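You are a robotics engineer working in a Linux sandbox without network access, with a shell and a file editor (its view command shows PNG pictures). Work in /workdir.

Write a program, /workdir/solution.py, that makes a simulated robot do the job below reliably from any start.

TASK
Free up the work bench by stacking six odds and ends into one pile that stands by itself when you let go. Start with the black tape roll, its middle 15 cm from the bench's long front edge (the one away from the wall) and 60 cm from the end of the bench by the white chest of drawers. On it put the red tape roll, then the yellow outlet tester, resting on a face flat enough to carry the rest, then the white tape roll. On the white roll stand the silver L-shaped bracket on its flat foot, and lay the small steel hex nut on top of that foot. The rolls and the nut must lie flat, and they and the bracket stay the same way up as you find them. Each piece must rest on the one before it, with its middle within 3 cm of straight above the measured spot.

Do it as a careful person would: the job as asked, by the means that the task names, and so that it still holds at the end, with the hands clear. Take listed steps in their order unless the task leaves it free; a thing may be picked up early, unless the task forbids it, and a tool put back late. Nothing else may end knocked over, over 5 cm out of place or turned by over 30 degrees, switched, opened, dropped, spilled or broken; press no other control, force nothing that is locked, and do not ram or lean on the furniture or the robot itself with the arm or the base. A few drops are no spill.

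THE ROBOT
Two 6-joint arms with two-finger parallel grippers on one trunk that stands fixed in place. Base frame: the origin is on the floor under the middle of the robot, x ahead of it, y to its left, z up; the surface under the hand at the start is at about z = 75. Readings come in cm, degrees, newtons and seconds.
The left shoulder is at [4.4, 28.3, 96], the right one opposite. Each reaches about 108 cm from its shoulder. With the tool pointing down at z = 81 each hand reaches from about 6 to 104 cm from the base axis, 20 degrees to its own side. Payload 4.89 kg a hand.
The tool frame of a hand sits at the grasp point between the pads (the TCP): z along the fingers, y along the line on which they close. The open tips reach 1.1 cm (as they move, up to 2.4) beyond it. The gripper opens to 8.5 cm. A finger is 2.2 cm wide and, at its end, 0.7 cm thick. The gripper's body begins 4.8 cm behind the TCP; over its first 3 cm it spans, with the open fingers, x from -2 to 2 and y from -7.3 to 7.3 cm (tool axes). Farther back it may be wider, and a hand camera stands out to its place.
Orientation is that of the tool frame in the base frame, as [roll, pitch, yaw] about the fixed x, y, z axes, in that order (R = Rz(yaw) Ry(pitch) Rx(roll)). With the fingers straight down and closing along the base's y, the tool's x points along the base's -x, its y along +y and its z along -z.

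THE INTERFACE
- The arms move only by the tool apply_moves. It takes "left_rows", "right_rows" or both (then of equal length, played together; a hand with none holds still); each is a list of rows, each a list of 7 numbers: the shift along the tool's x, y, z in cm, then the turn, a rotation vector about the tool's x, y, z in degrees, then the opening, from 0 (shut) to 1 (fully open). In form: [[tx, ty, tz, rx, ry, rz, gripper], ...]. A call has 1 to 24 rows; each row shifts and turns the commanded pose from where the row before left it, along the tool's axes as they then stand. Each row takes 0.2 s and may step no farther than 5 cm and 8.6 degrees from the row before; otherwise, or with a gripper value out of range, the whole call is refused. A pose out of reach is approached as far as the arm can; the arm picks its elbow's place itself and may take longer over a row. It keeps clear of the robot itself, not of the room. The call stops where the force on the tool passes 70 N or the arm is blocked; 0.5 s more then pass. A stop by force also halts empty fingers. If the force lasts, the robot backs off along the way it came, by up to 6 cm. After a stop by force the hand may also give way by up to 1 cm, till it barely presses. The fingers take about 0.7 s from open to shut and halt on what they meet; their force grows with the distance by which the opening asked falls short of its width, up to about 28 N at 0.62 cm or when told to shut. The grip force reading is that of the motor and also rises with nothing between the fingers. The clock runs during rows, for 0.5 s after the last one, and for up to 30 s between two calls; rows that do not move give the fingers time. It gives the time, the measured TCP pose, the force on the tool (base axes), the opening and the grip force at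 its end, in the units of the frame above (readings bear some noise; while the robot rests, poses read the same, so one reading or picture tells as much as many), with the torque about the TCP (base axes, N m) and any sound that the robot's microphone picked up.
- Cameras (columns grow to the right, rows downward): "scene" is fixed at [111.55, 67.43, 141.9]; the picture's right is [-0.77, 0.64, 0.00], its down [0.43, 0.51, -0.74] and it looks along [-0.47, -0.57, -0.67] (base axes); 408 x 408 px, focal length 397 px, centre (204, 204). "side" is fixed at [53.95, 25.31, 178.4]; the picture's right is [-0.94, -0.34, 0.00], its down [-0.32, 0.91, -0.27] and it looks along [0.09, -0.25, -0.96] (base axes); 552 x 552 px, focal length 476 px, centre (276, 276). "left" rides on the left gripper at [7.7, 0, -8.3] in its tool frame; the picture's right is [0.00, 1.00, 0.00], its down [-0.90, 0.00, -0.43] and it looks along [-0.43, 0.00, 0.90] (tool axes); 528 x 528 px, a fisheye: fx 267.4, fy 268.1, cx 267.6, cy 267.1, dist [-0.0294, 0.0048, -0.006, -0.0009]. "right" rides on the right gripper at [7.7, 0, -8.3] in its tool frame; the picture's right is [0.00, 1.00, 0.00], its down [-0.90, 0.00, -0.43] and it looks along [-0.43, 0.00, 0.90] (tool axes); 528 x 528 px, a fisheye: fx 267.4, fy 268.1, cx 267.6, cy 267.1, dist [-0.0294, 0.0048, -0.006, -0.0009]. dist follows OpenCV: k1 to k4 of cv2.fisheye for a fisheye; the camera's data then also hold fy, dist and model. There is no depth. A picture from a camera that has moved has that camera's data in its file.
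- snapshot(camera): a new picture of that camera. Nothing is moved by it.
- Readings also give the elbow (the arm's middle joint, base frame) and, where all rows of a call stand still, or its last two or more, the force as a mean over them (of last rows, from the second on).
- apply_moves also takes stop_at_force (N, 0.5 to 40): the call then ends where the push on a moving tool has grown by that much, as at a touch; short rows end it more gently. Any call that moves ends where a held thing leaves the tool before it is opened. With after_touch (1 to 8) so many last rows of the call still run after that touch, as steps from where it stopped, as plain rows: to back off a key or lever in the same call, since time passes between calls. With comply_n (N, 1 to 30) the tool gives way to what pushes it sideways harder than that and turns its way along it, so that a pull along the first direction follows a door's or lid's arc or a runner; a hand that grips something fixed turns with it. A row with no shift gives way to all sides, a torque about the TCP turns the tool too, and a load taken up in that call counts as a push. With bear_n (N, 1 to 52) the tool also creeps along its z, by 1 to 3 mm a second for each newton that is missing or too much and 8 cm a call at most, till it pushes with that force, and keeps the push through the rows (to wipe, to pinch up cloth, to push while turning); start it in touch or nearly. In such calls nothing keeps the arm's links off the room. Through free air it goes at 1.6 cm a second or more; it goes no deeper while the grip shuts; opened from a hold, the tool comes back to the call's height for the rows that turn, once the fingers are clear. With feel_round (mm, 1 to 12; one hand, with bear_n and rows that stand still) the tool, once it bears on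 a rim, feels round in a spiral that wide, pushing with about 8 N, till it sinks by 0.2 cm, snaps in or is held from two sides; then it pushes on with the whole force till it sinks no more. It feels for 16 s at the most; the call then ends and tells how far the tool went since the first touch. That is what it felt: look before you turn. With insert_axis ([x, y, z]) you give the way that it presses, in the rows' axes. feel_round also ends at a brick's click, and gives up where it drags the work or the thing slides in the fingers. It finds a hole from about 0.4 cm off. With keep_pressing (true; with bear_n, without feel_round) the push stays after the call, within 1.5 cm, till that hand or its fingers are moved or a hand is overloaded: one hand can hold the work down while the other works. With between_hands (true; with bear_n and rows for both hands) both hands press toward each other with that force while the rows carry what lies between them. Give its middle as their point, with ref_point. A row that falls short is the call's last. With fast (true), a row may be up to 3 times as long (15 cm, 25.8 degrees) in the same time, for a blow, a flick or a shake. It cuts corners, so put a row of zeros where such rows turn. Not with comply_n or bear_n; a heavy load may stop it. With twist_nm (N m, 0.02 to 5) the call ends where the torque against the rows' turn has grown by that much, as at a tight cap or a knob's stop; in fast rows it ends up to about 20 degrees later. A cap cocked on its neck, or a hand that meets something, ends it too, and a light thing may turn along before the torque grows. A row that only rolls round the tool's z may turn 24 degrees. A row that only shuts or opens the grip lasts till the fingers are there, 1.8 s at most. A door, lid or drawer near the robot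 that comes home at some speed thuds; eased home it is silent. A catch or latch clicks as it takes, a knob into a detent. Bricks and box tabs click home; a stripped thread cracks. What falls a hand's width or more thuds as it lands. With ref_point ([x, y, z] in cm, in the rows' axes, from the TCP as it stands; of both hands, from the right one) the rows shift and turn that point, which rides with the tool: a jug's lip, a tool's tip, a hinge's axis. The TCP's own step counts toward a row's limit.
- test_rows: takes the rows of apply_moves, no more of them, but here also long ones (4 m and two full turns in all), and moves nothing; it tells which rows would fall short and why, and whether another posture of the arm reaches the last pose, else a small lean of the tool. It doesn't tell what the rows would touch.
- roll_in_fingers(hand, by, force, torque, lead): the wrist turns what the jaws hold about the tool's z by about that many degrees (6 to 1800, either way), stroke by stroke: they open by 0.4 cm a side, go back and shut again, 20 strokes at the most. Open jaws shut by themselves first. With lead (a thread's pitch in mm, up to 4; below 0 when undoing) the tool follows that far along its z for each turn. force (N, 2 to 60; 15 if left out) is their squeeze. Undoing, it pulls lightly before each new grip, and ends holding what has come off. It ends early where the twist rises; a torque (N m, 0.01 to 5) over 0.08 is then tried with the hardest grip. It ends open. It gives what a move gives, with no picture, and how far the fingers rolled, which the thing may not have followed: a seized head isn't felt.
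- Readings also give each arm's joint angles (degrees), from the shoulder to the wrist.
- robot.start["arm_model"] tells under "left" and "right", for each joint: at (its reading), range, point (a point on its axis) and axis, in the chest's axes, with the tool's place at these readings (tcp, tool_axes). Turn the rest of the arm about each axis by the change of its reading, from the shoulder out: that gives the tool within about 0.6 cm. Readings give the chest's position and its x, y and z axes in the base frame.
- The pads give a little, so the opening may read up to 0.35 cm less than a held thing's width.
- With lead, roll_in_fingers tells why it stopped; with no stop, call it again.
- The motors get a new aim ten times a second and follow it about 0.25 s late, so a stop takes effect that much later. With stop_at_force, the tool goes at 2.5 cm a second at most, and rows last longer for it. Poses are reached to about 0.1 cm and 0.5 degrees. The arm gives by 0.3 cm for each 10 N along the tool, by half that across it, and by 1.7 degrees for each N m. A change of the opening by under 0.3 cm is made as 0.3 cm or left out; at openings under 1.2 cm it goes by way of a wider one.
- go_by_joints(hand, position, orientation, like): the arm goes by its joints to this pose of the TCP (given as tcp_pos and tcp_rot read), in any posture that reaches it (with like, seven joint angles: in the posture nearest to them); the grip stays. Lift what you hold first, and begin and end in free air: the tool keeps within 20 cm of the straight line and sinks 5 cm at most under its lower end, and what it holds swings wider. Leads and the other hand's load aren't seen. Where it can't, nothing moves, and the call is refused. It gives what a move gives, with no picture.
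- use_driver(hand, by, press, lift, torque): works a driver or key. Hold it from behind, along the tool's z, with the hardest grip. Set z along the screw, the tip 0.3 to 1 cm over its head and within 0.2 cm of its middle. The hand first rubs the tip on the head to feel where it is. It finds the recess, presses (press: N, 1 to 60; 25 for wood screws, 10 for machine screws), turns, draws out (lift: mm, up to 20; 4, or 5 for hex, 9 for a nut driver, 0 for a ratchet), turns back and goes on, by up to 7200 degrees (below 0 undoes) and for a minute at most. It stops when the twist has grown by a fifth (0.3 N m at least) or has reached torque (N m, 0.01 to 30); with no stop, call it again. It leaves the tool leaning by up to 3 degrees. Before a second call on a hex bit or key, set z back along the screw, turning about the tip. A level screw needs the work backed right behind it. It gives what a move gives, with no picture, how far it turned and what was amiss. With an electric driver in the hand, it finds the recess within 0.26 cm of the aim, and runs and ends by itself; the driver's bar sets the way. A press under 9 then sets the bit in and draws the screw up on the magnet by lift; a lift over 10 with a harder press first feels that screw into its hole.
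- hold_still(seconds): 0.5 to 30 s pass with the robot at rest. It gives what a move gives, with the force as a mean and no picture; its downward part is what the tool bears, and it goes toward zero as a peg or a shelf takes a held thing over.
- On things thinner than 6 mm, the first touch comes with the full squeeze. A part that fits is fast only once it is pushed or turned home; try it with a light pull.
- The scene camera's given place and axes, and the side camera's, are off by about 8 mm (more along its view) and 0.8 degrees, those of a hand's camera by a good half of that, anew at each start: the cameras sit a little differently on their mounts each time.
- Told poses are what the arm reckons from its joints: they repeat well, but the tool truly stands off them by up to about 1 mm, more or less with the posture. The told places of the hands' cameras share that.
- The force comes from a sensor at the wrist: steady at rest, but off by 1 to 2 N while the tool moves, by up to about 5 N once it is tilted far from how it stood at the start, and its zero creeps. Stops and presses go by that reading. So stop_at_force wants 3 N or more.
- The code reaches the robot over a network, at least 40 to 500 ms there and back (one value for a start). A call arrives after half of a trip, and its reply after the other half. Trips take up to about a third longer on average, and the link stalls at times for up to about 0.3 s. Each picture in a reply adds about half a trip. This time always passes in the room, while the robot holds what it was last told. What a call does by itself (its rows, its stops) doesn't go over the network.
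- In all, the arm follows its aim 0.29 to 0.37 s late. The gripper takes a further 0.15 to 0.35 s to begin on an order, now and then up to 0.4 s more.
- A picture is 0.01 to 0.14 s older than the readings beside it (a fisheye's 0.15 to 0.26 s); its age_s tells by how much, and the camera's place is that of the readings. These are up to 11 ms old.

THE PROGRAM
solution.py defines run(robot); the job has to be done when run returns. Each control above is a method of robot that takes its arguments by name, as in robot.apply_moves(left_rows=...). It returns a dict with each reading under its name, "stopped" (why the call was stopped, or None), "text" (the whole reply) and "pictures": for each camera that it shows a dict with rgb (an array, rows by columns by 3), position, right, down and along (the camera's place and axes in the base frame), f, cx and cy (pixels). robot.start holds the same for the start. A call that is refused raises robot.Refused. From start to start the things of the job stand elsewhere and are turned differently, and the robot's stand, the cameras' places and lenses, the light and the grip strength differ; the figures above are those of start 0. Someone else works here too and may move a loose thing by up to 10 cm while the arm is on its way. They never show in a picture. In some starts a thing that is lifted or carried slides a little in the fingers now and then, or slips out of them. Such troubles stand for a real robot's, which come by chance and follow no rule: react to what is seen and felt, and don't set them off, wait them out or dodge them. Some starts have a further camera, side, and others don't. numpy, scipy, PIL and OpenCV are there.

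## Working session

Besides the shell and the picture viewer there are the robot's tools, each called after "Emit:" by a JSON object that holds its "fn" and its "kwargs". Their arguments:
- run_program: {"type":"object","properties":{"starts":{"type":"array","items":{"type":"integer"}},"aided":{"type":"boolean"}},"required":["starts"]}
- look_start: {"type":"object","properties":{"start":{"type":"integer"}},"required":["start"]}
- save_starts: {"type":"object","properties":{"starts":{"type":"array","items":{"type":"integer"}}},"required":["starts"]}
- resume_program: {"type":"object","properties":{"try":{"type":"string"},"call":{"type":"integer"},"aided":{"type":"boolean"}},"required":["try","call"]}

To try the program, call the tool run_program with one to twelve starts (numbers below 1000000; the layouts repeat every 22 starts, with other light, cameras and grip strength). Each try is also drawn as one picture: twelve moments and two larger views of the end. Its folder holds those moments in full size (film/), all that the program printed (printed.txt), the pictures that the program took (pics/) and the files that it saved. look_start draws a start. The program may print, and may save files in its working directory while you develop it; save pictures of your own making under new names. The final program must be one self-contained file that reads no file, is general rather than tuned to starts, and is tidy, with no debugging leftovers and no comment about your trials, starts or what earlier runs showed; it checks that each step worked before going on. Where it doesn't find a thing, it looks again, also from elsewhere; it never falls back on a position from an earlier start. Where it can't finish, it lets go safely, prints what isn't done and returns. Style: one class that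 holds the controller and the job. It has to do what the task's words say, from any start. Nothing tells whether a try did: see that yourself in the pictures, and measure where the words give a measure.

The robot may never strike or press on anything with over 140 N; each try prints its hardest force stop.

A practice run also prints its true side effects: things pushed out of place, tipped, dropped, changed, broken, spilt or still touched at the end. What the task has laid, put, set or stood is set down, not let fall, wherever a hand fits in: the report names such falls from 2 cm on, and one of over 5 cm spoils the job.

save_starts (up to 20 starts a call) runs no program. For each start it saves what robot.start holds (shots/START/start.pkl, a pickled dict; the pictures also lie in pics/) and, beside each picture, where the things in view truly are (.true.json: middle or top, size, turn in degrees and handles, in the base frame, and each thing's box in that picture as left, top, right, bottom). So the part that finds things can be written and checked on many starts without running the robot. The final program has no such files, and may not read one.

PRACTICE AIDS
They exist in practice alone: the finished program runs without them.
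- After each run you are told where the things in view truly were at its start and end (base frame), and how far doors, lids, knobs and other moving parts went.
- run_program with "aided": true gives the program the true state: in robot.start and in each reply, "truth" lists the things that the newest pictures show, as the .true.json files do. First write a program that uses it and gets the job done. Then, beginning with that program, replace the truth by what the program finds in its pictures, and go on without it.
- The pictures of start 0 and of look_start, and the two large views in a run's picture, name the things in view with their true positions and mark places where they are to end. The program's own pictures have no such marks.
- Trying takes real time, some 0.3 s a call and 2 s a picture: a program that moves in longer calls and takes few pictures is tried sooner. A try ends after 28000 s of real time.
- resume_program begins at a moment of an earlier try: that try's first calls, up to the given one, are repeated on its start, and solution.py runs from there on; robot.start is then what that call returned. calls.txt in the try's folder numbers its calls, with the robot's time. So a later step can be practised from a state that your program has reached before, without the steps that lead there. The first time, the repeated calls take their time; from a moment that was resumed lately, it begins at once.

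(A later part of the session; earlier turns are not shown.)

View /workdir/view/r0.png

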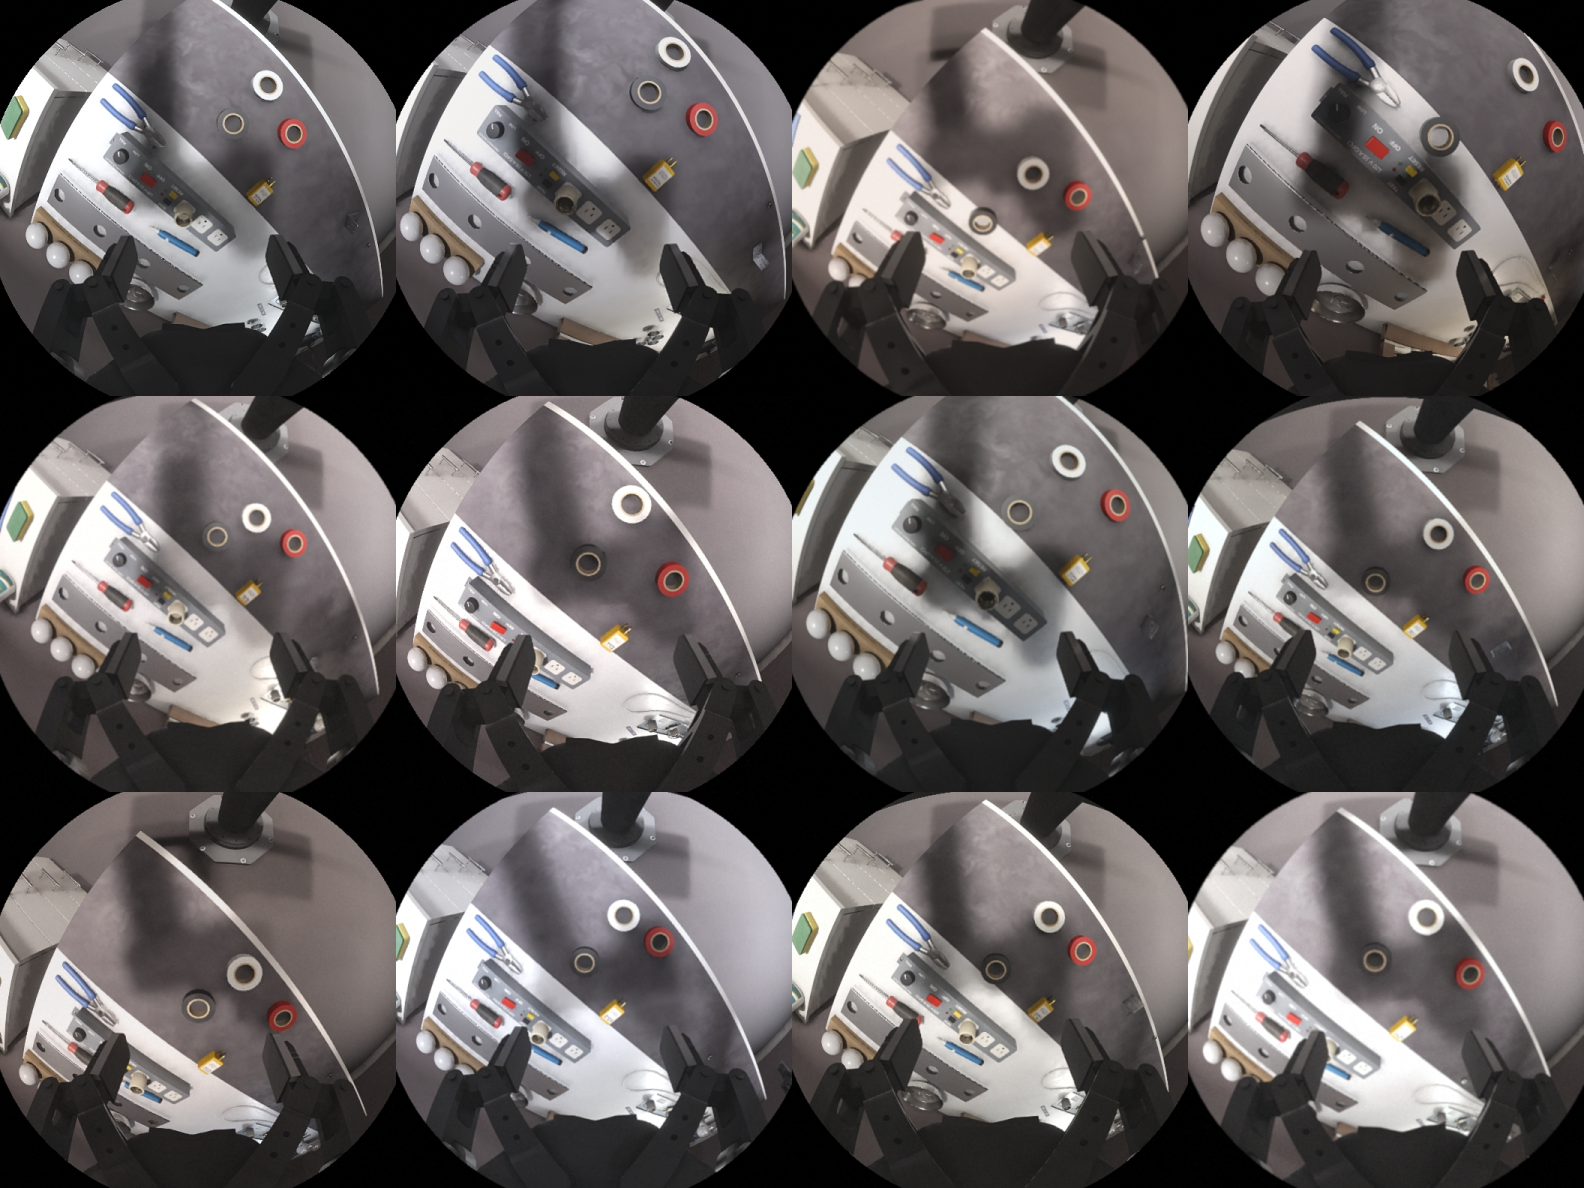

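```bash
cd /workdir; df -h . | tail -1; cat > dev/aided.py <<'E'
import cv2, pickle
import numpy as np
from scipy.spatial.transform import Rotation


class Stacker:
    BENCH = 75.0
    ORDER = ('black roll', 'red roll', 'tester', 'white roll', 'bracket', 'nut')
    HEIGHT = {'roll': 1.9, 'tester': 2.7, 'bracket': 0.2, 'nut': 0.8}
    SOLIDS = {
        'roll': [(0, 0, 3.1, 1.9)],
        'tester': [(-1, 0, 2.0, 2.7), (1, 0, 2.0, 2.7), (-3.5, 0, 1.0, 2.0), (3.5, 0, 1.0, 2.0)],
        'bracket': [(-2.9, y, 0.45, 6.0) for y in (-1.6, -0.8, 0, 0.8, 1.6)] + [(-1, 0, 2.4, 0.2), (1, 0, 2.4, 0.2)],
        'nut': [(0, 0, 0.95, 0.8)]}
    GRIPS = {
        'roll': [dict(point=(0, 0, 1.1), yaws=range(0, 360, 15), width=6.2, opening=7.9, tips=0.25, lean=25, cost=0)],
        'tester': [dict(point=(0, 0, 1.5), yaws=(0, 180), width=3.2, opening=5.4, tips=0.4, lean=30, cost=0)],
        'bracket': [dict(point=(-2.9, 0, 4.6), yaws=(90, 270), width=0.2, opening=2.8, tips=2.8, lean=45, cost=0),
                    dict(point=(-2.9, 0, 4.6), yaws=(0, 180), width=4.0, opening=6.2, tips=2.8, lean=45, cost=1.5)],
        'nut': [dict(point=(0, 0, 0.45), yaws=range(0, 360, 60), width=1.6, opening=3.2, tips=0.1, lean=20, cost=0)]}
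    FULL = 8.52

    def __init__(self, robot):
        self.robot = robot
        self.now = robot.start
        self.arms = {h: self._arm_measures(h) for h in ('left', 'right')}
        self.grip = {'left': 1.0, 'right': 1.0}
        self.poses = {}
        self.log = []

    @staticmethod
    def _wrap(a):
        return (a + 180.0) % 360.0 - 180.0

    @staticmethod
    def _flat(x, y, z, yaw=0.0):
        c, s = np.cos(np.radians(yaw)), np.sin(np.radians(yaw))
        return np.array([[c, -s, 0, x], [s, c, 0, y], [0, 0, 1, z], [0, 0, 0, 1.0]])

    @staticmethod
    def _yaw(pose):
        return np.degrees(np.arctan2(pose[1, 0], pose[0, 0]))

    @staticmethod
    def _apply(pose, pts):
        return np.asarray(pts, float) @ pose[:3, :3].T + pose[:3, 3]

    def _frame(self, stance):
        c, s = np.cos(np.radians(stance[4])), np.sin(np.radians(stance[4]))
        return self._flat(*stance[:4]) @ np.array([[-c, 0, s, 0], [0, 1, 0, 0], [-s, 0, -c, 0], [0, 0, 0, 1]])

    def _tool(self, hand):
        f = np.eye(4)
        f[:3, :3] = Rotation.from_euler('xyz', self.now[hand + '_tcp_rot'], degrees=True).as_matrix()
        f[:3, 3] = self.now[hand + '_tcp_pos']
        return f

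    def _stance(self, hand):
        f = self._tool(hand)
        yaw = np.degrees(np.arctan2(-f[0, 1], f[1, 1]))
        return self._unwind(hand, [*f[:3, 3], yaw, np.degrees(np.arctan2(-f[2, 0], -f[2, 2]))])

    def _bearing(self, hand, p):
        d = np.asarray(p[:2]) - self.arms[hand]['base'][:2]
        return np.degrees(np.arctan2(d[1], d[0]) - np.arcsin(self.arms[hand]['offset'] / np.hypot(*d)))

    def _unwind(self, hand, stance):
        s = np.array(stance, float)
        b = self._bearing(hand, s)
        s[3] = b + self._wrap(s[3] - b)
        return s

    def _arm_measures(self, hand):
        m = self.robot.start['arm_model'][hand]
        p, a = np.array(m['point']), np.array(m['axis'])
        span = lambda d: np.linalg.norm(d - (d @ a[1]) * a[1])
        return dict(base=np.array(self.robot.start['chest position']) + [p[0, 0], p[0, 1], p[1, 2]],
                    length=span(p[3] - p[1]) + span(p[4] - p[3]), offset=(p[5] - p[0]) @ a[1],
                    wrist=abs((p[6] - p[5]) @ a[5]), hand=abs((m['tcp'] - p[5]) @ a[6]))

    def _slack(self, hand, stance):
        arm, f = self.arms[hand], self._frame(stance)
        w = f[:3, 3] - arm['hand'] * f[:3, 2]
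        b = np.radians(self._bearing(hand, w))
        side = np.array([-np.sin(b), np.cos(b), 0])
        link = np.cross(f[:3, 2], side)
        link /= np.linalg.norm(link)
        if -link @ f[:3, 0] < np.cos(np.radians(165)):
            return -50.0
        return arm['length'] - np.linalg.norm(w - arm['wrist'] * link - arm['offset'] * side - arm['base'])

    def _pull_in(self, hand, stance):
        s = np.array(stance, float)
        d = self.arms[hand]['base'][:2] - s[:2]
        for _ in range(3):
            k = self._slack(hand, s)
            if -50 < k < 0.5:
                s[:2] += d / np.hypot(*d) * (0.55 - k)
        return s

    @staticmethod
    def _tip(width):
        return np.sqrt(5.715 ** 2 - (width / 2 - 0.55) ** 2) - 3.29

    def _hand_points(self, opening):
        tip, y = self._tip(opening), opening / 2
        lines = []
        for sx in (-1, 1):
            for sy in (-1, 1):
                line = [(0, y, tip), (1.1, y, tip), (1.1, y + 0.75, tip), (1.1, y + 1.3, tip - 2.5), (1.4, y + 2.6, tip - 4.5),
                        (2, y + 3.05, -4.8), (2, max(6.4, y + 3.05), -7), (2, 2, -4.8), (2, 0, -4.8), (4, 1, -7.8), (4, 3, -12)]
                lines.append(np.array(line) * (sx, sy, 1))
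        lines += [np.array([(4, 0, -11), (6, sy, -7.3), (9.8, sy, -7.3), (11, sy, -11)]) for sy in (-1.8, 1.8)]
        return np.vstack([np.linspace(a, b, int(np.linalg.norm(b - a) / 0.9) + 1, endpoint=False)
                          for line in lines for a, b in zip(line[:-1], line[1:])])

    @staticmethod
    def _kind(name):
        return name.split()[-1]

    def _solids(self, without=()):
        out = [(0, 0, 0, 0)]
        for name, pose in self.poses.items():
            if name not in without:
                for x, y, r, top in self.SOLIDS[self._kind(name)]:
                    p = self._apply(pose, (x, y, top))
                    out.append((p[0], p[1], r, p[2]))
        return np.array(out)

    @staticmethod
    def _gaps(points, solids):
        beside = np.hypot(points[:, None, 0] - solids[:, 0], points[:, None, 1] - solids[:, 1]) - solids[:, 2]
        return beside, points[:, None, 2] - solids[:, 3]

    def _clearance(self, points, solids):
        return np.maximum(*self._gaps(points, solids)).min()

    def _rows(self, hand, path, step):
        last, rows = self._tool(hand), []
        start = self._stance(hand)
        path = np.vstack([start, path])
        d = np.diff(path, axis=0)
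        effort = np.maximum(np.linalg.norm(d[:, :3], axis=1) / step, np.hypot(d[:, 3], d[:, 4]) / 7.5)
        along = np.concatenate([[0], np.cumsum(effort + 1e-9)])
        for s in np.linspace(0, along[-1], int(along[-1]) + 2)[1:]:
            frame = self._frame([np.interp(s, along, path[:, k]) for k in range(5)])
            move = np.linalg.inv(last) @ frame
            rows.append([*move[:3, 3].tolist(), *Rotation.from_matrix(move[:3, :3]).as_rotvec(degrees=True).tolist(), self.grip[hand]])
            last = frame
        return rows

    def _play(self, hand, rows, **guard):
        for i in range(0, len(rows), 24):
            self.now = self.robot.apply_moves(**{hand + '_rows': rows[i:i + 24]}, **guard)
            if self.now['stopped']:
                print('   stopped:', self.now['t'], self.now['stopped'][:110], self.now[hand+'_tcp_pos'], self.now[hand+'_wrist_force'], self.now[hand+'_width'])
                return False
        return True

    def _rest(self, hand, n=2):
        return [[0.0] * 6 + [self.grip[hand]]] * n

    def _follow(self, hand, path, step=4.0, **guard):
        return self._play(hand, self._rows(hand, path, step) + self._rest(hand), **guard)

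    def _set_grip(self, hand, opening):
        self.grip[hand] = float(min(1.0, opening / self.FULL))
        self._play(hand, self._rest(hand, 3))

    def _route(self, hand, start, goal, points, solids, heights, margin):
        d = goal - start
        n = int(max(np.hypot(*d[:2]), abs(d[3]) / 5, abs(d[4]) / 3)) + 2
        path = np.linspace(start, goal, n)
        path[:, 2] = np.linspace(*heights, n)
        for _ in range(2):
            for s in path:
                p = self._apply(self._frame(s), points)
                beside, above = self._gaps(p, solids)
                s[2] += max(0.0, margin - above[beside < margin].min(initial=99))
            k = np.arange(n)
            path[:, 2] = (path[:, 2] - 1.2 * np.abs(k[:, None] - k)).max(axis=1)
            path = np.array([self._pull_in(hand, s) for s in path])
        return np.vstack([path, goal])

    def _travel(self, hand, goal):
        start, goal = self._stance(hand), self._pull_in(hand, self._unwind(hand, goal))
        floor = self.BENCH + 12 if np.hypot(*(goal - start)[:2]) > 4 or abs(goal[3]-start[3]) > 20 else 0
        pts = self._hand_points(max(self.now[hand + '_width'], self.grip[hand] * self.FULL))
        return self._follow(hand, self._route(hand, start, goal, pts, self._solids(), (max(start[2], floor), max(goal[2], floor)), 1.5))

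    def _view_stance(self, hand, point, distance, yaw, lean=0):
        options = []
        for turn in range(-180, 180, 15):
            for tilt in range(lean, 46, 5):
                for slant in (15, 25):
                    s = self._unwind(hand, [*point, yaw + turn, tilt])
                    a = np.radians(slant)
                    s[:3] -= self._frame(s)[:3, :3] @ (np.array([7.7, 0, -8.3]) + distance * np.array([-np.sin(a), 0, np.cos(a)]))
                    s[2] = max(s[2], self.BENCH + 12)
                    options.append((abs(turn) / 30 + (tilt - lean) / 15 + (slant > 15) * 0.5 + 5 * max(0, 0.8 - self._slack(hand, s)), s))
        return min(options, key=lambda o: o[0])[1]

    def _grasp_stance(self, hand, pose, grip, yaw, tilt):
        t = np.radians(tilt)
        depth = (grip['point'][2] - grip['tips'] - 1.1 * abs(np.sin(t))) / np.cos(t)
        s = self._unwind(hand, [*self._apply(pose, grip['point']), self._yaw(pose) + yaw, tilt])
        s[:3] += (depth - self._tip(grip['width'])) * self._frame(s)[:3, 2]
        return s

    def _stance_cost(self, hand, stance, points, solids):
        slack = min(self._slack(hand, stance), self._slack(hand, stance + (0, 0, 4, 0, 0)))
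        if slack < 0.4:
            return np.inf
        p = self._apply(self._frame(stance), points)
        if p[points[:, 2] < -4, 2].min() < self.BENCH + 1.5:
            return np.inf
        clear = self._clearance(p, solids)
        return (max(0, 2 - slack) + 2 * max(0, 1.5 - clear) ** 2 + 20 * max(0, 0.4 - clear)
                + (abs(stance[3] - self._bearing(hand, stance)) / 120) ** 2)

    def _plan(self, name, goals, below):
        pose, best = self.poses[name], (np.inf, None)
        solids = self._solids([name])
        above = self._solids([name] + list(below))
        if name == 'nut':
            up = self._solids([n for n in self.poses if n != 'bracket'])
            above = np.vstack([above, up[1:6]])
        for hand in self.arms:
            for grip in self.GRIPS[self._kind(name)]:
                points, known = self._hand_points(grip['opening']), {}
                for tilt in sorted(range(-grip['lean'], grip['lean'] + 1, 5), key=abs):
                    for yaw in grip['yaws']:
                        pick = self._grasp_stance(hand, pose, grip, yaw, tilt)
                        cost = grip['cost'] + abs(tilt) / 10 + (hand != ('left' if name in('bracket','nut') else 'right')) * 1.0
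                        if cost < best[0]:
                            cost += self._stance_cost(hand, pick, points, np.vstack([solids, self.clutter]))
                        for goal, extra in goals if cost < best[0] else ():
                            place = self._grasp_stance(hand, goal, grip, yaw, tilt)
                            key = tuple(place.round(1))
                            if key not in known:
                                known[key] = self._stance_cost(hand, place, points, above)
                            total = cost + extra + known[key] + (abs(place[3] - pick[3]) / 120) ** 2
                            if total < best[0]:
                                best = total, dict(hand=hand, grip=grip, yaw=yaw, tilt=tilt, goal=goal, pick=pick, place=place)
        return best

    # ---------------- aided parts
    def _take_truth(self, r):
        for t in r.get('truth', []):
            n = {'outlet tester': 'tester', 'angle bracket': 'bracket', 'nut': 'nut', 'insulating tape': 'roll'}.get(t['name'])
            if t['name'] == 'bench top':
                self.A, self.B = np.array([1, 1]) / 2 ** .5, np.array([1, -1]) / 2 ** .5
                self.corner = np.array(t['top'][:2]) - 86 * self.A - 35 * self.B
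            if not n: continue
            c = np.array(t['centre'])
            if n == 'roll':
                rolls = [k for k in self.poses if 'roll' in k]
                if len(rolls) < 3: n = ['black roll', 'red roll', 'white roll'][len(rolls)]
                else: n = min(rolls, key=lambda k: np.linalg.norm(self.poses[k][:3, 3] + (0, 0, .95) - c) - (self.held == k) * 1)
            yaw = t['yaw']
            if n == 'tester':
                yaw += 90; c = c + 0.65 * np.array([np.cos(np.radians(yaw)), np.sin(np.radians(yaw)), 0])
            if n == 'nut': yaw += 0
            self.poses[n] = self._flat(c[0], c[1], c[2] - {'roll': .92, 'tester': 1.33, 'bracket': 3, 'nut': .4}[self._kind(n)], yaw)
            self.raw[n] = t

    def snap(self, hand, tag):
        r = self.robot.snapshot(camera=hand)
        if self.held: self.poses[self.held] = self._tool(hand) @ self.rel
        self._take_truth(r)
        self.log.append(dict(tag=tag, hand=hand, now={k: v for k, v in self.now.items() if k not in ('pictures', 'text', 'truth','arm_model')},
                             truth=r['truth'], poses=dict(self.poses), raw=dict(self.raw), held=self.held))

    def look(self, hand, point, dist, yaw, tag, lean=0):
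        self._travel(hand, self._view_stance(hand, point, dist, yaw, lean)); self.snap(hand, tag)

    def at(self, u, v, z=0): return np.array([*(self.corner + u * self.A + v * self.B), self.BENCH + z])

    def park(self, hand):
        self.grip[hand] = 1.0
        self._travel(hand, [48, 42 if hand == 'left' else -42, 105, 0, 0])

    def run(self):
        self.held, self.raw = None, {}
        self._take_truth(self.now)
        self.clutter = np.array([(*self.at(u, 36)[:2], 1.2, 79.5) for u in range(12, 46, 2)] + [(*self.at(32.5, 38)[:2], 1.8, 83.1)]
                                + [(*self.at(u, 32)[:2], 1, 76.7) for u in range(8, 21, 2)])
        spot = self.at(60, 15)
        self.park('left')
        for u, v in ((8, 12), (30, 18), (50, 15)): self.look('right', self.at(u, v), 32, 0, 'survey')
        for yaw in (-80, 90): self.look('right', self.at(32, 13), 24, yaw, 'calib')
        self.park('right')
        for yaw in (-100, -20, 60): self.look('left', self.at(32, 13), 24, yaw, 'calib')
        for u, v in ((62, 15), (80, 15), (98, 13)): self.look('left', self.at(u, v), 30, -30, 'survey')
        self.park('left')
        last = None
        for i, name in enumerate(self.ORDER):
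            for attempt in range(3):
                z = self.BENCH + sum(self.HEIGHT[self._kind(n)] for n in self.ORDER[:i])
                kind = self._kind(name)
                if kind == 'roll': goals = [(self._flat(*spot[:2], z, self._yaw(self.poses[name]) + y), 0) for y in range(0, 360, 15)]
                elif kind == 'tester': goals = [(self._flat(*spot[:2], z, y), (self._wrap(2 * y + 10) / 80) ** 2) for y in range(0, 360, 10)]
                elif kind == 'bracket':
                    goals = [(self._flat(*spot[:2], z, self._yaw(self.poses['tester']) + y + d) @ self._flat(1.1, 0, 0), (d / 20) ** 2) for y in (0, 180) for d in range(-30, 31, 10)]
                    goals = [(g, c + (g[0, 0] > 0) * 1.0) for g, c in goals]
                else: goals = [(self.poses['bracket'] @ self._flat(0, 0, .2, y), 0) for y in range(0, 360, 10)]
                cost, plan = self._plan(name, goals, self.ORDER[:i])
                hand, grip = plan['hand'], plan['grip']
                print(name, 'plan', round(cost, 2), hand, grip['width'], plan['pick'].round(1), plan['place'].round(1))
                if last and last != hand: self.park(last)
                last = hand
                before = self.poses[name].copy()
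                self.grip[hand] = 1.0
                self._travel(hand, plan['pick'] + (0, 0, 9, 0, 0)); self.snap(hand, 'hover ' + name)
                if np.linalg.norm(before[:3, 3] - self.poses[name][:3, 3]) > 1: print('   MOVED before hover', before[:3, 3], self.poses[name][:3, 3]); continue
                self.grip[hand] = grip['opening'] / self.FULL
                self._follow(hand, [plan['pick'] + (0, 0, 4, 0, 0)]); self.snap(hand, 'near ' + name)
                if np.linalg.norm(before[:3, 3] - self.poses[name][:3, 3]) > 1: print('   MOVED before near', before[:3, 3], self.poses[name][:3, 3]); continue
                self._follow(hand, [plan['pick']], 0.5, stop_at_force=5)
                self._set_grip(hand, 0)
                print('   grasp', (self._stance(hand) - plan['pick']).round(2), self.now[hand + '_width'], self.now[hand + '_grip_force'], self.now[hand + '_wrist_force'])
                self.snap(hand, 'grasp ' + name)
                self.rel = np.linalg.inv(self._tool(hand)) @ self.poses[name]; self.held = name
                load = np.array([(x + r * np.cos(a), y + r * np.sin(a), 0) for x, y, r, top in self.SOLIDS[kind] for a in np.arange(0, 6.28, .52)])
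                pts = np.vstack([self._hand_points(grip['width']), self._apply(self.rel, load)])
                start, goal = self._stance(hand), plan['place'] + (0, 0, 1.5, 0, 0)
                path = self._route(hand, start, goal, pts, self._solids([name]), (start[2] + 1.5,) * 2, 1.45)
                ok = self._follow(hand, path, 2.0)
                self.snap(hand, 'carried ' + name)
                slid = np.linalg.inv(self._tool(hand)) @ self.poses[name]
                print('   carried', ok, (self._stance(hand) - goal).round(2), 'slid', (slid - self.rel)[:3, 3].round(2), self.raw[name]['tilt'], self.now[hand + '_width'], self.now[hand + '_wrist_force'])
                if not ok:
                    self.held = None; self.grip[hand] = 1.0
                    self._follow(hand, [self._stance(hand) + (0, 0, 6, 0, 0)]); self.snap(hand, 'lost ' + name); print('   LOST', self.raw[name]); continue
                self._follow(hand, [plan['place'] - (0, 0, 0.5, 0, 0)], 0.12, stop_at_force=3.5)
                print('   down', (self._stance(hand) - plan['place']).round(2), self.now[hand + '_wrist_force'])
                self._set_grip(hand, grip['opening']); self.held = None
                self._follow(hand, [self._pull_in(hand, self._stance(hand) + (0, 0, 7.5 if name == 'nut' else 5.5, 0, 0))], 1.5)
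                self.snap(hand, 'placed ' + name)
                self.grip[hand] = 1.0
                self.look(hand, self.poses[name][:3, 3] + (0, 0, 3 if kind in ('bracket', 'nut') else 1.5), 19, self._stance(hand)[3] + (50 if self._stance(hand)[3] < 0 else -50), 'check ' + name)
                print('   result', (self.poses[name] - plan['goal'])[:3, 3].round(2), self.raw[name]['tilt'], self.raw[name]['foot_top_z'])
                break
        self.park(last)
        print({n: (self.poses[n][:3, 3] - spot).round(1).tolist() for n in self.ORDER})


def run(robot):
    s = Stacker(robot)
    try:
        s.run()
    finally:
        pickle.dump(s.log, open('log.pkl', 'wb'))
E
cp dev/aided.py solution.py; cd dev; python3 -c "
from common import *
import aided
class R: start=load(0)
s=aided.Stacker(R); print(s.arms)
for h in s.arms: print(s._stance(h), s._slack(h,s._stance(h)), s._bearing(h,s._stance(h)), 81.7*(1-np.cos(np.radians(R.start[h+'_joint angles'][3]/2))))
print(s._slack('left',np.array([95.9,38.2,87.2,0,0])),81.7*(1-np.cos(np.radians(10))), s._slack('right',np.array([73,-3,82,-45,35])),81.7*(1-np.cos(np.radians(38.1))), len(s._hand_points(8)))
"
```

```text
/dev/vda        252G  1.6G   80G   2% /
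{'left': {'base': array([ 6.  , 42.01, 96.  ]), 'length': np.float64(81.70046242747345), 'offset': np.float64(-13.406374999999999), 'wrist': np.float64(9.998912999999998), 'hand': np.float64(24.199123000000004)}, 'right': {'base': array([  6.  , -41.99,  96.  ]), 'length': np.float64(81.69755579646547), 'offset': np.float64(13.395979999999998), 'wrist': np.float64(9.995695000000007), 'hand': np.float64(24.202915000000004)}}
[5.10100000e+01 2.32600000e+01 1.04190000e+02 1.00000000e-01
 6.89672859e-34] 32.61617013095588 -6.656281021843965 32.70270113928869
[ 6.58000000e+01 -2.40200000e+01  1.06620000e+02  9.76996262e-15
 -0.00000000e+00] 19.949458131350426 4.337307807348519 20.04022729579953
1.2357347174384046 1.2412065789026048 17.431674497437314 17.407408705758748 172
```

Emit:
{"fn": "run_program", "kwargs": {"starts": [0,18], "aided": true}}

```text
start 0: the program ran to its end; ended at 206 s after 119 calls; force stops 0; side effects: none; picture: runs/004_start0/film.png
truly, at the start (base frame, cm): insulating tape middle [60.2, -17.6, 75.9], turned 153.0 degrees; bench top top [113.1, 12.7, 75.0], turned -135.0 degrees; insulating tape middle [61.2, -4.7, 75.9], turned -6.0 degrees; outlet tester middle [74.2, -10.5, 76.3], turned -135.0 degrees; insulating tape middle [51.8, -10.8, 75.9], turned -38.0 degrees; angle bracket middle [83.6, 22.2, 78.0], turned 99.0 degrees; nut middle [95.9, 38.2, 75.4], turned 134.0 degrees; plug-in lampholder middle [77.4, -27.2, 80.3], turned -135.0 degrees; reset button middle [74.0, -29.3, 79.2], slid to -0.0 (shut 0.0, open 0.3); power block switch middle [70.6, -34.0, 79.4], turned to -12.0 degrees (shut -12.0, open 12.0); test button middle [75.4, -30.7, 79.2], slid to -0.0 (shut 0.0, open 0.3); dimmer knob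 middle [65.6, -39.1, 79.7], turned to 135.0 degrees (shut -135.0, open 135.0); pliers middle [58.9, -37.6, 75.8], turned 43.0 degrees; voltage pen middle [87.4, -30.8, 75.9], turned 54.0 degrees; cross screwdriver middle [72.1, -47.4, 76.5], turned -129.0 degrees; battery cap middle [91.8, -24.8, 75.9], turned 54.0 degrees
truly, at the end (base frame, cm): insulating tape middle [80.5, 8.5, 75.9], turned 153.0 degrees; bench top top [113.1, 12.7, 75.0], turned -135.0 degrees; insulating tape middle [80.6, 8.4, 77.8], turned -6.0 degrees; outlet tester middle [79.9, 8.6, 80.1], turned -100.0 degrees; insulating tape middle [80.7, 8.5, 82.4], turned -38.0 degrees; angle bracket middle [79.5, 8.6, 86.4], turned 170.0 degrees; nut middle [79.5, 8.5, 84.0], turned 110.0 degrees; dimmer knob middle [65.6, -39.1, 79.7], turned to 135.0 degrees (shut -135.0, open 135.0); pliers middle [58.9, -37.6, 75.8], turned 43.0 degrees; power block switch middle [70.6, -34.0, 79.4], turned to -12.0 degrees (shut -12.0, open 12.0); sponge middle [51.6, -68.6, 81.6]; cross screwdriver middle [72.1, -47.4, 76.5], turned -129.0 degrees; reset button middle [74.0, -29.3, 79.2], slid to -0.0 (shut 0.0, open 0.3); test button middle [75.4, -30.7, 79.2], slid to -0.0 (shut 0.0, open 0.3); plug-in lampholder middle [77.4, -27.2, 80.3], turned -135.0 degrees; glass cleaner trigger middle [70.0, -80.4, 102.5], turned to -0.0 degrees (shut 0.0, open 20.0)
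truly, parts that move: reset button slides from 0 (shut) to 3 (open) mm: -0 at the start, -0 to -0 on the way, -0 at the end; power block switch turns from -12 (shut) to 12 (open) degrees: -12 at the start, -12 to -12 on the way, -12 at the end; test button slides from 0 (shut) to 3 (open) mm: -0 at the start, -0 to -0 on the way, -0 at the end; dimmer knob turns from -135 (shut) to 135 (open) degrees: 135 at the start, 135 to 135 on the way, 135 at the end; glass cleaner trigger turns from 0 (shut) to 20 (open) degrees: -0 at the start, -0 to -0 on the way, -0 at the end; voltage pen button slides from 0 (shut) to 2 (open) mm: -0 at the start, -0 to -0 on the way, -0 at the end; fourth lampholder turns from -2 (shut) to 2 (open) degrees: 0 at the start, 0 to 0 on the way, 0 at the end
ht hand): the force on the tool changed by as much as was asked; the commanded pose now  [80.54, 8.36, 78.98] [-0.9, 0.2, 1.1] 6.2
   down [-0.03 -0.1   0.01 -0.2  -0.  ] [-0.9, 0.2, 1.1]
   result [ 0.03 -0.06 -0.02] 0 [76.9, 78.8]
tester plan 0.93 right 3.2 [ 74.6 -10.9  77.8 -45.    5. ] [ 80.5   8.5  81.6 -10.    5. ]
   grasp [ 0.09 -0.03  0.01  0.   -0.1 ] 3.2 28.5 [0.0, 0.2, 0.6]
   carried True [-0.02 -0.06 -0.1   0.08 -0.2 ] slid [-0.01 -0.03  0.02] 90 3.2 [-0.3, 0.0, -0.3]
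   stopped: 113.8 stopped in row 16 (right hand): the force on the tool changed by as much as was asked; the commanded pose now  [80.47, 8.43, 81.6] [-0.1, 0.4, 1.0] 3.2
   down [ 0.01 -0.05 -0.01  0.03  0.  ] [-0.1, 0.4, 1.0]
   result [-0.03  0.03 -0.03] 90 [78.8, 81.5]
white roll plan 0.5 right 6.2 [ 51.7 -10.8  77.1  22.    5. ] [80.5  8.4 83.7 22.   5. ]
   grasp [-0.01  0.    0.08  0.18  0.  ] 6.2 27.1 [-0.2, 0.6, 0.0]
   carried True [ 0.07 -0.01 -0.12  0.18  0.  ] slid [-0.06  0.04  0.02] 0 6.2 [-0.2, 0.3, -0.2]
   stopped: 139.4 stopped in row 15 (right hand): the force on the tool changed by as much as was asked; the commanded pose now  [80.59, 8.42, 83.77] [-0.9, 0.2, 1.0] 6.2
   down [ 0.1  -0.    0.11 -0.38 -0.2 ] [-0.9, 0.2, 1.0]
   result [ 0.13  0.04 -0.02] 0 [81.5, 83.4]
bracket plan 0.99 left 0.2 [84.1 19.3 80.2  9.   0. ] [82.3  8.1 88.6 80.   0. ]
   grasp [-0.06  0.02  0.01  0.2  -0.2 ] 0.24 22.4 [-0.6, 0.2, 0.8]
   carried True [-0.07 -0.03 -0.09 -0.2   0.2 ] slid [ 0.12 -0.03 -0.  ] 0 0.24 [-0.6, 0.3, -0.8]
   stopped: 168.2 stopped in row 15 (left hand): the force on the tool changed by as much as was asked; the commanded pose now l [82.31, 8.14, 88.63] [-0.8, 0.2, 0.7] 0.24
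   down [-0.04 -0.    0.02 -0.2  -0.2 ] [-0.8, 0.2, 0.7]
   result [ 0.01 -0.05  0.  ] 0 [83.4, 89.4]
nut plan 0.09 left 1.6 [95.9 38.2 77.5 14.   0. ] [ 79.5   8.6  86.1 -10.    0. ]
   grasp [ 0.03  0.    0.   -0.2   0.1 ] 1.6 28.1 [-0.7, 0.2, 0.3]
   carried True [ 0.01 -0.05 -0.04 -0.1  -0.2 ] slid [-0.04 -0.08 -0.04] 0 1.6 [-0.4, 0.5, 0.1]
   stopped: 194.6 stopped in row 14 (left hand): the force on the tool changed by as much as was asked; the commanded pose now l [79.49, 8.52, 86.14] [-0.2, 0.2, 0.5] 1.6
   down [-0.01 -0.08  0.02 -0.1  -0.2 ] [-0.2, 0.2, 0.5]
   result [ 0.  -0.1 -0. ] 0 [83.6, 84.4]
{'black roll': [-0.1, 0.0, -0.0], 'red roll': [0.0, -0.1, 1.9], 'tester': [-0.0, 0.0, 3.8], 'white roll': [0.1, 0.0, 6.5], 'bracket': [-1.1, 0.1, 8.4], 'nut': [-1.1, 0.0, 8.6]}

start 18: the program ran to its end; ended at 200 s after 118 calls; force stops 0; side effects: none; picture: runs/004_start18/film.png
truly, at the start (base frame, cm): insulating tape middle [67.3, -29.0, 75.9], turned -124.0 degrees; bench top top [113.1, 5.7, 75.0], turned -135.0 degrees; insulating tape middle [60.2, -7.2, 75.9], turned -25.0 degrees; outlet tester middle [74.2, -17.6, 76.3], turned -135.0 degrees; insulating tape middle [51.0, -15.1, 75.9], turned -135.0 degrees; angle bracket middle [104.4, 16.1, 78.0], turned -49.0 degrees; nut middle [81.4, 12.1, 75.4], turned -63.0 degrees; dimmer knob middle [65.6, -46.2, 79.7], turned to 135.0 degrees (shut -135.0, open 135.0); pliers middle [58.9, -44.7, 75.8], turned 43.0 degrees; power block switch middle [70.6, -41.1, 79.4], turned to -12.0 degrees (shut -12.0, open 12.0); reset button middle [74.0, -36.3, 79.2], slid to -0.0 (shut 0.0, open 0.3); test button middle [75.4, -37.7, 79.2], slid to -0.0 (shut 0.0, open 0.3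); plug-in lampholder middle [77.4, -34.3, 80.3], turned -135.0 degrees; cross screwdriver middle [72.1, -54.4, 76.5], turned -129.0 degrees; voltage pen middle [87.4, -37.8, 75.9], turned 54.0 degrees
truly, at the end (base frame, cm): insulating tape middle [80.5, 1.4, 75.9], turned -124.0 degrees; bench top top [113.1, 5.7, 75.0], turned -135.0 degrees; insulating tape middle [80.6, 1.5, 77.8], turned -25.0 degrees; outlet tester middle [80.0, 1.6, 80.1], turned -100.0 degrees; insulating tape middle [80.5, 1.5, 82.4], turned -134.0 degrees; angle bracket middle [81.5, 1.3, 86.4], turned -10.0 degrees; nut middle [81.5, 1.4, 84.0], turned -71.0 degrees; dimmer knob middle [65.6, -46.2, 79.7], turned to 135.0 degrees (shut -135.0, open 135.0); pliers middle [58.9, -44.7, 75.8], turned 43.0 degrees; power block switch middle [70.6, -41.1, 79.4], turned to -12.0 degrees (shut -12.0, open 12.0); reset button middle [74.0, -36.3, 79.2], slid to -0.0 (shut 0.0, open 0.3); test button middle [75.4, -37.7, 79.2], slid to -0.0 (shut 0.0, open 0.3); plug-in lampholder middle [77.4, -34.3, 80.3], turned -135.0 degrees; cross screwdriver middle [72.1, -54.4, 76.5], turned -129.0 degrees; sponge middle [51.6, -75.7, 81.6]
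truly, parts that move: dimmer knob turns from -135 (shut) to 135 (open) degrees: 135 at the start, 135 to 135 on the way, 135 at the end; power block switch turns from -12 (shut) to 12 (open) degrees: -12 at the start, -12 to -12 on the way, -12 at the end; reset button slides from 0 (shut) to 3 (open) mm: -0 at the start, -0 to -0 on the way, -0 at the end; test button slides from 0 (shut) to 3 (open) mm: -0 at the start, -0 to -0 on the way, -0 at the end; voltage pen button slides from 0 (shut) to 2 (open) mm: -0 at the start, -0 to -0 on the way, -0 at the end; fourth lampholder turns from -2 (shut) to 2 (open) degrees: 0 at the start, 0 to 0 on the way, 0 at the end
 on the tool changed by as much as was asked; the commanded pose now  [80.6, 1.43, 78.9] [0.0, -0.6, 0.3] 6.01
   down [ 0.03 -0.03 -0.07 -0.    0.2 ] [0.0, -0.6, 0.3]
   result [ 0.03  0.04 -0.02] 0 [76.9, 78.8]
tester plan 0.37 right 3.2 [ 74.7 -18.1  77.7 -45.    0. ] [ 80.6   1.5  81.5 -10.    0. ]
   grasp [ 0.02  0.03 -0.02 -0.2   0.1 ] 3.19 23.5 [-0.5, -0.3, 0.4]
   carried True [-0.11  0.   -0.02  0.4   0.2 ] slid [-0.06  0.07  0.03] 90 3.19 [-1.0, 0.0, -0.4]
   stopped: 111.3 stopped in row 15 (right hand): the force on the tool changed by as much as was asked; the commanded pose now  [80.61, 1.48, 81.48] [0.0, -0.8, 1.7] 3.19
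   down [ 0.04  0.02 -0.05 -0.1  -0.  ] [0.0, -0.8, 1.7]
   result [ 0.07  0.03 -0.03] 90 [78.8, 81.5]
white roll plan 0.0 right 6.2 [ 51.  -15.1  77.1  15.    0. ] [80.6  1.5 83.6 15.   0. ]
   grasp [ 0.02  0.03 -0.11 -0.3   0.2 ] 6.19 24.0 [-0.1, 0.3, 1.3]
   carried True [-0.03  0.02  0.03  0.1   0.1 ] slid [0.   0.06 0.06] 0 6.19 [-0.4, 0.3, -0.6]
   stopped: 136.6 stopped in row 16 (right hand): the force on the tool changed by as much as was asked; the commanded pose now  [80.52, 1.52, 83.44] [-0.6, -0.5, 1.3] 6.19
   down [-0.05  0.06 -0.13  0.1   0.1 ] [-0.6, -0.5, 1.3]
   result [-0.07  0.04 -0.02] 0 [81.5, 83.4]
bracket plan 5.74 left 4.0 [102.2  18.6  80.3 -49.   30. ] [ 78.4   1.8  88.7 -10.   30. ]
   grasp [ 0.   -0.04 -0.02  0.4   0.  ] 3.99 23.1 [-2.0, 0.0, -0.3]
   carried True [-0.03  0.15  0.01 -0.45  0.1 ] slid [0.02 0.03 0.03] 0 3.99 [-1.1, 0.2, -2.5]
   stopped: 166.2 stopped in row 16 (left hand): the force on the tool changed by as much as was asked; the commanded pose now l [78.27, 1.84, 88.67] [-1.5, -1.2, -0.5] 3.99
   down [-0.14  0.   -0.02 -0.05  0.1 ] [-1.5, -1.2, -0.5]
   result [-0.16  0.03  0.  ] 0 [83.4, 89.4]
nut plan 0.07 left 1.6 [81.4 12.1 77.5 -3.   0. ] [ 81.5   1.3  86.1 -10.    0. ]
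   grasp [ 0.03  0.    0.04 -0.3  -0.  ] 1.6 23.2 [-0.3, 0.6, -0.7]
   carried True [ 0.06  0.03  0.    0.3  -0.  ] slid [ 0.04  0.09 -0.04] 1 1.6 [0.0, 0.5, -0.8]
   stopped: 189.6 stopped in row 15 (left hand): the force on the tool changed by as much as was asked; the commanded pose now l [81.55, 1.34, 86.2] [-0.5, 0.4, 1.0] 1.6
   down [ 0.05  0.04  0.08 -0.1  -0.2 ] [-0.5, 0.4, 1.0]
   result [ 0.   0.1 -0. ] 0 [83.6, 84.4]
{'black roll': [-0.1, -0.1, -0.0], 'red roll': [0.0, 0.0, 1.9], 'tester': [0.1, 0.0, 3.8], 'white roll': [-0.1, 0.0, 6.5], 'bracket': [0.9, -0.2, 8.4], 'nut': [0.9, -0.1, 8.6]}
```

```bash
cd /workdir; ls runs/004_start0/film; python3 -c "
import cv2; print(cv2.imread('runs/004_start0/film.png').shape)"
```

```text
00_0s.png
01_13s.png
02_35s.png
03_48s.png
04_68s.png
05_83s.png
06_104s.png
07_116s.png
08_139s.png
09_159s.png
10_190s.png
11_206s.png
(1000, 1280, 3)
```

View /workdir/runs/004_start18/film.png

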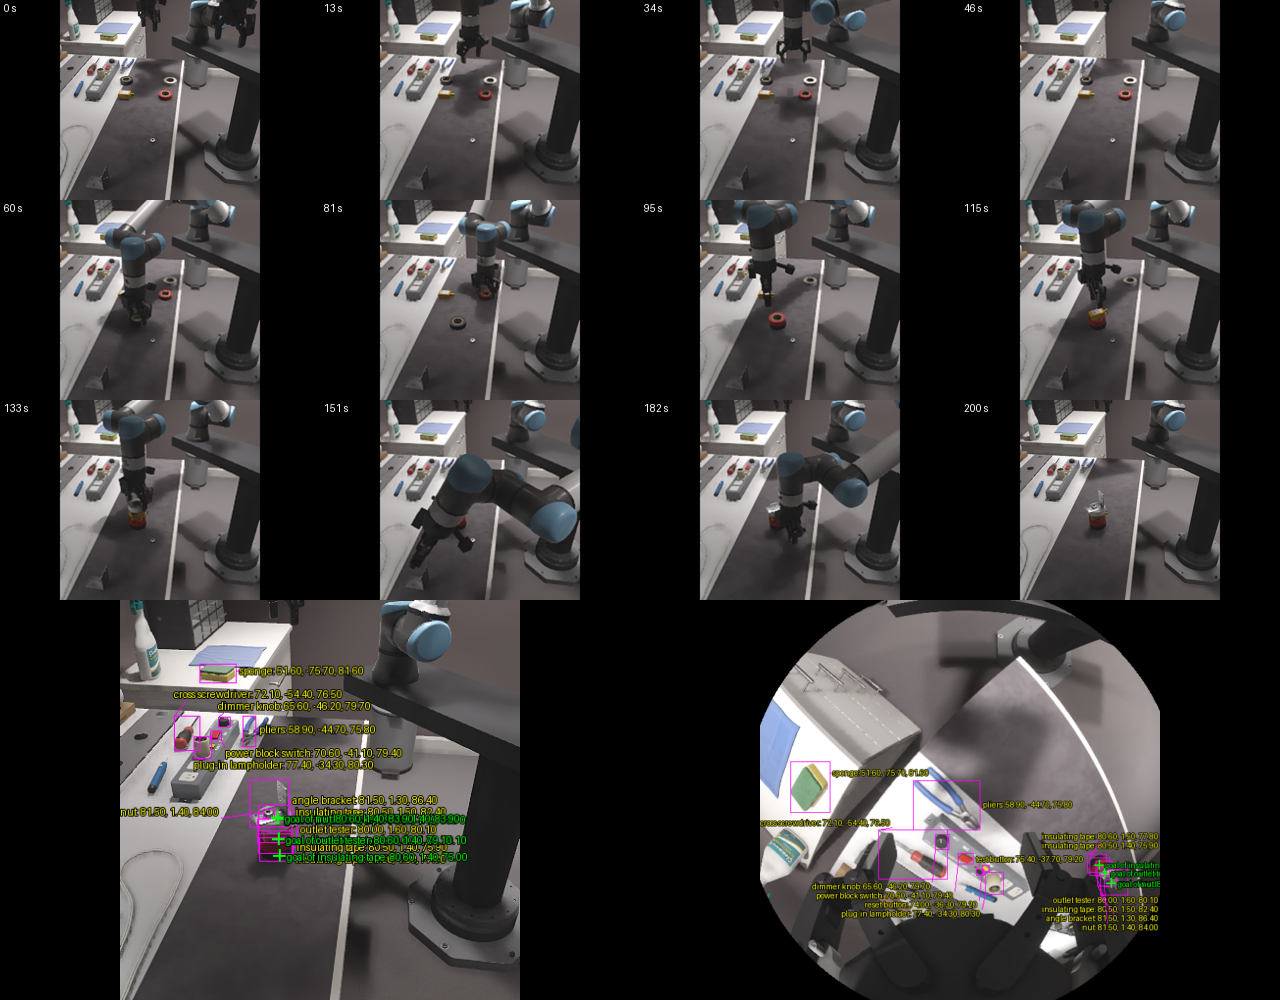

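```bash
cd /workdir; sed -i 's/^def run(robot):/def print(*a):\n    with open("dev.txt","a") as f: f.write(" ".join(map(str,a))+"\\n")\n\n\ndef run(robot):/' dev/aided.py; cp dev/aided.py solution.py; tail -15 solution.py
```

```text
                break
        self.park(last)
        print({n: (self.poses[n][:3, 3] - spot).round(1).tolist() for n in self.ORDER})


def print(*a):
    with open("dev.txt","a") as f: f.write(" ".join(map(str,a))+"\n")


def run(robot):
    s = Stacker(robot)
    try:
        s.run()
    finally:
        pickle.dump(s.log, open('log.pkl', 'wb'))
```

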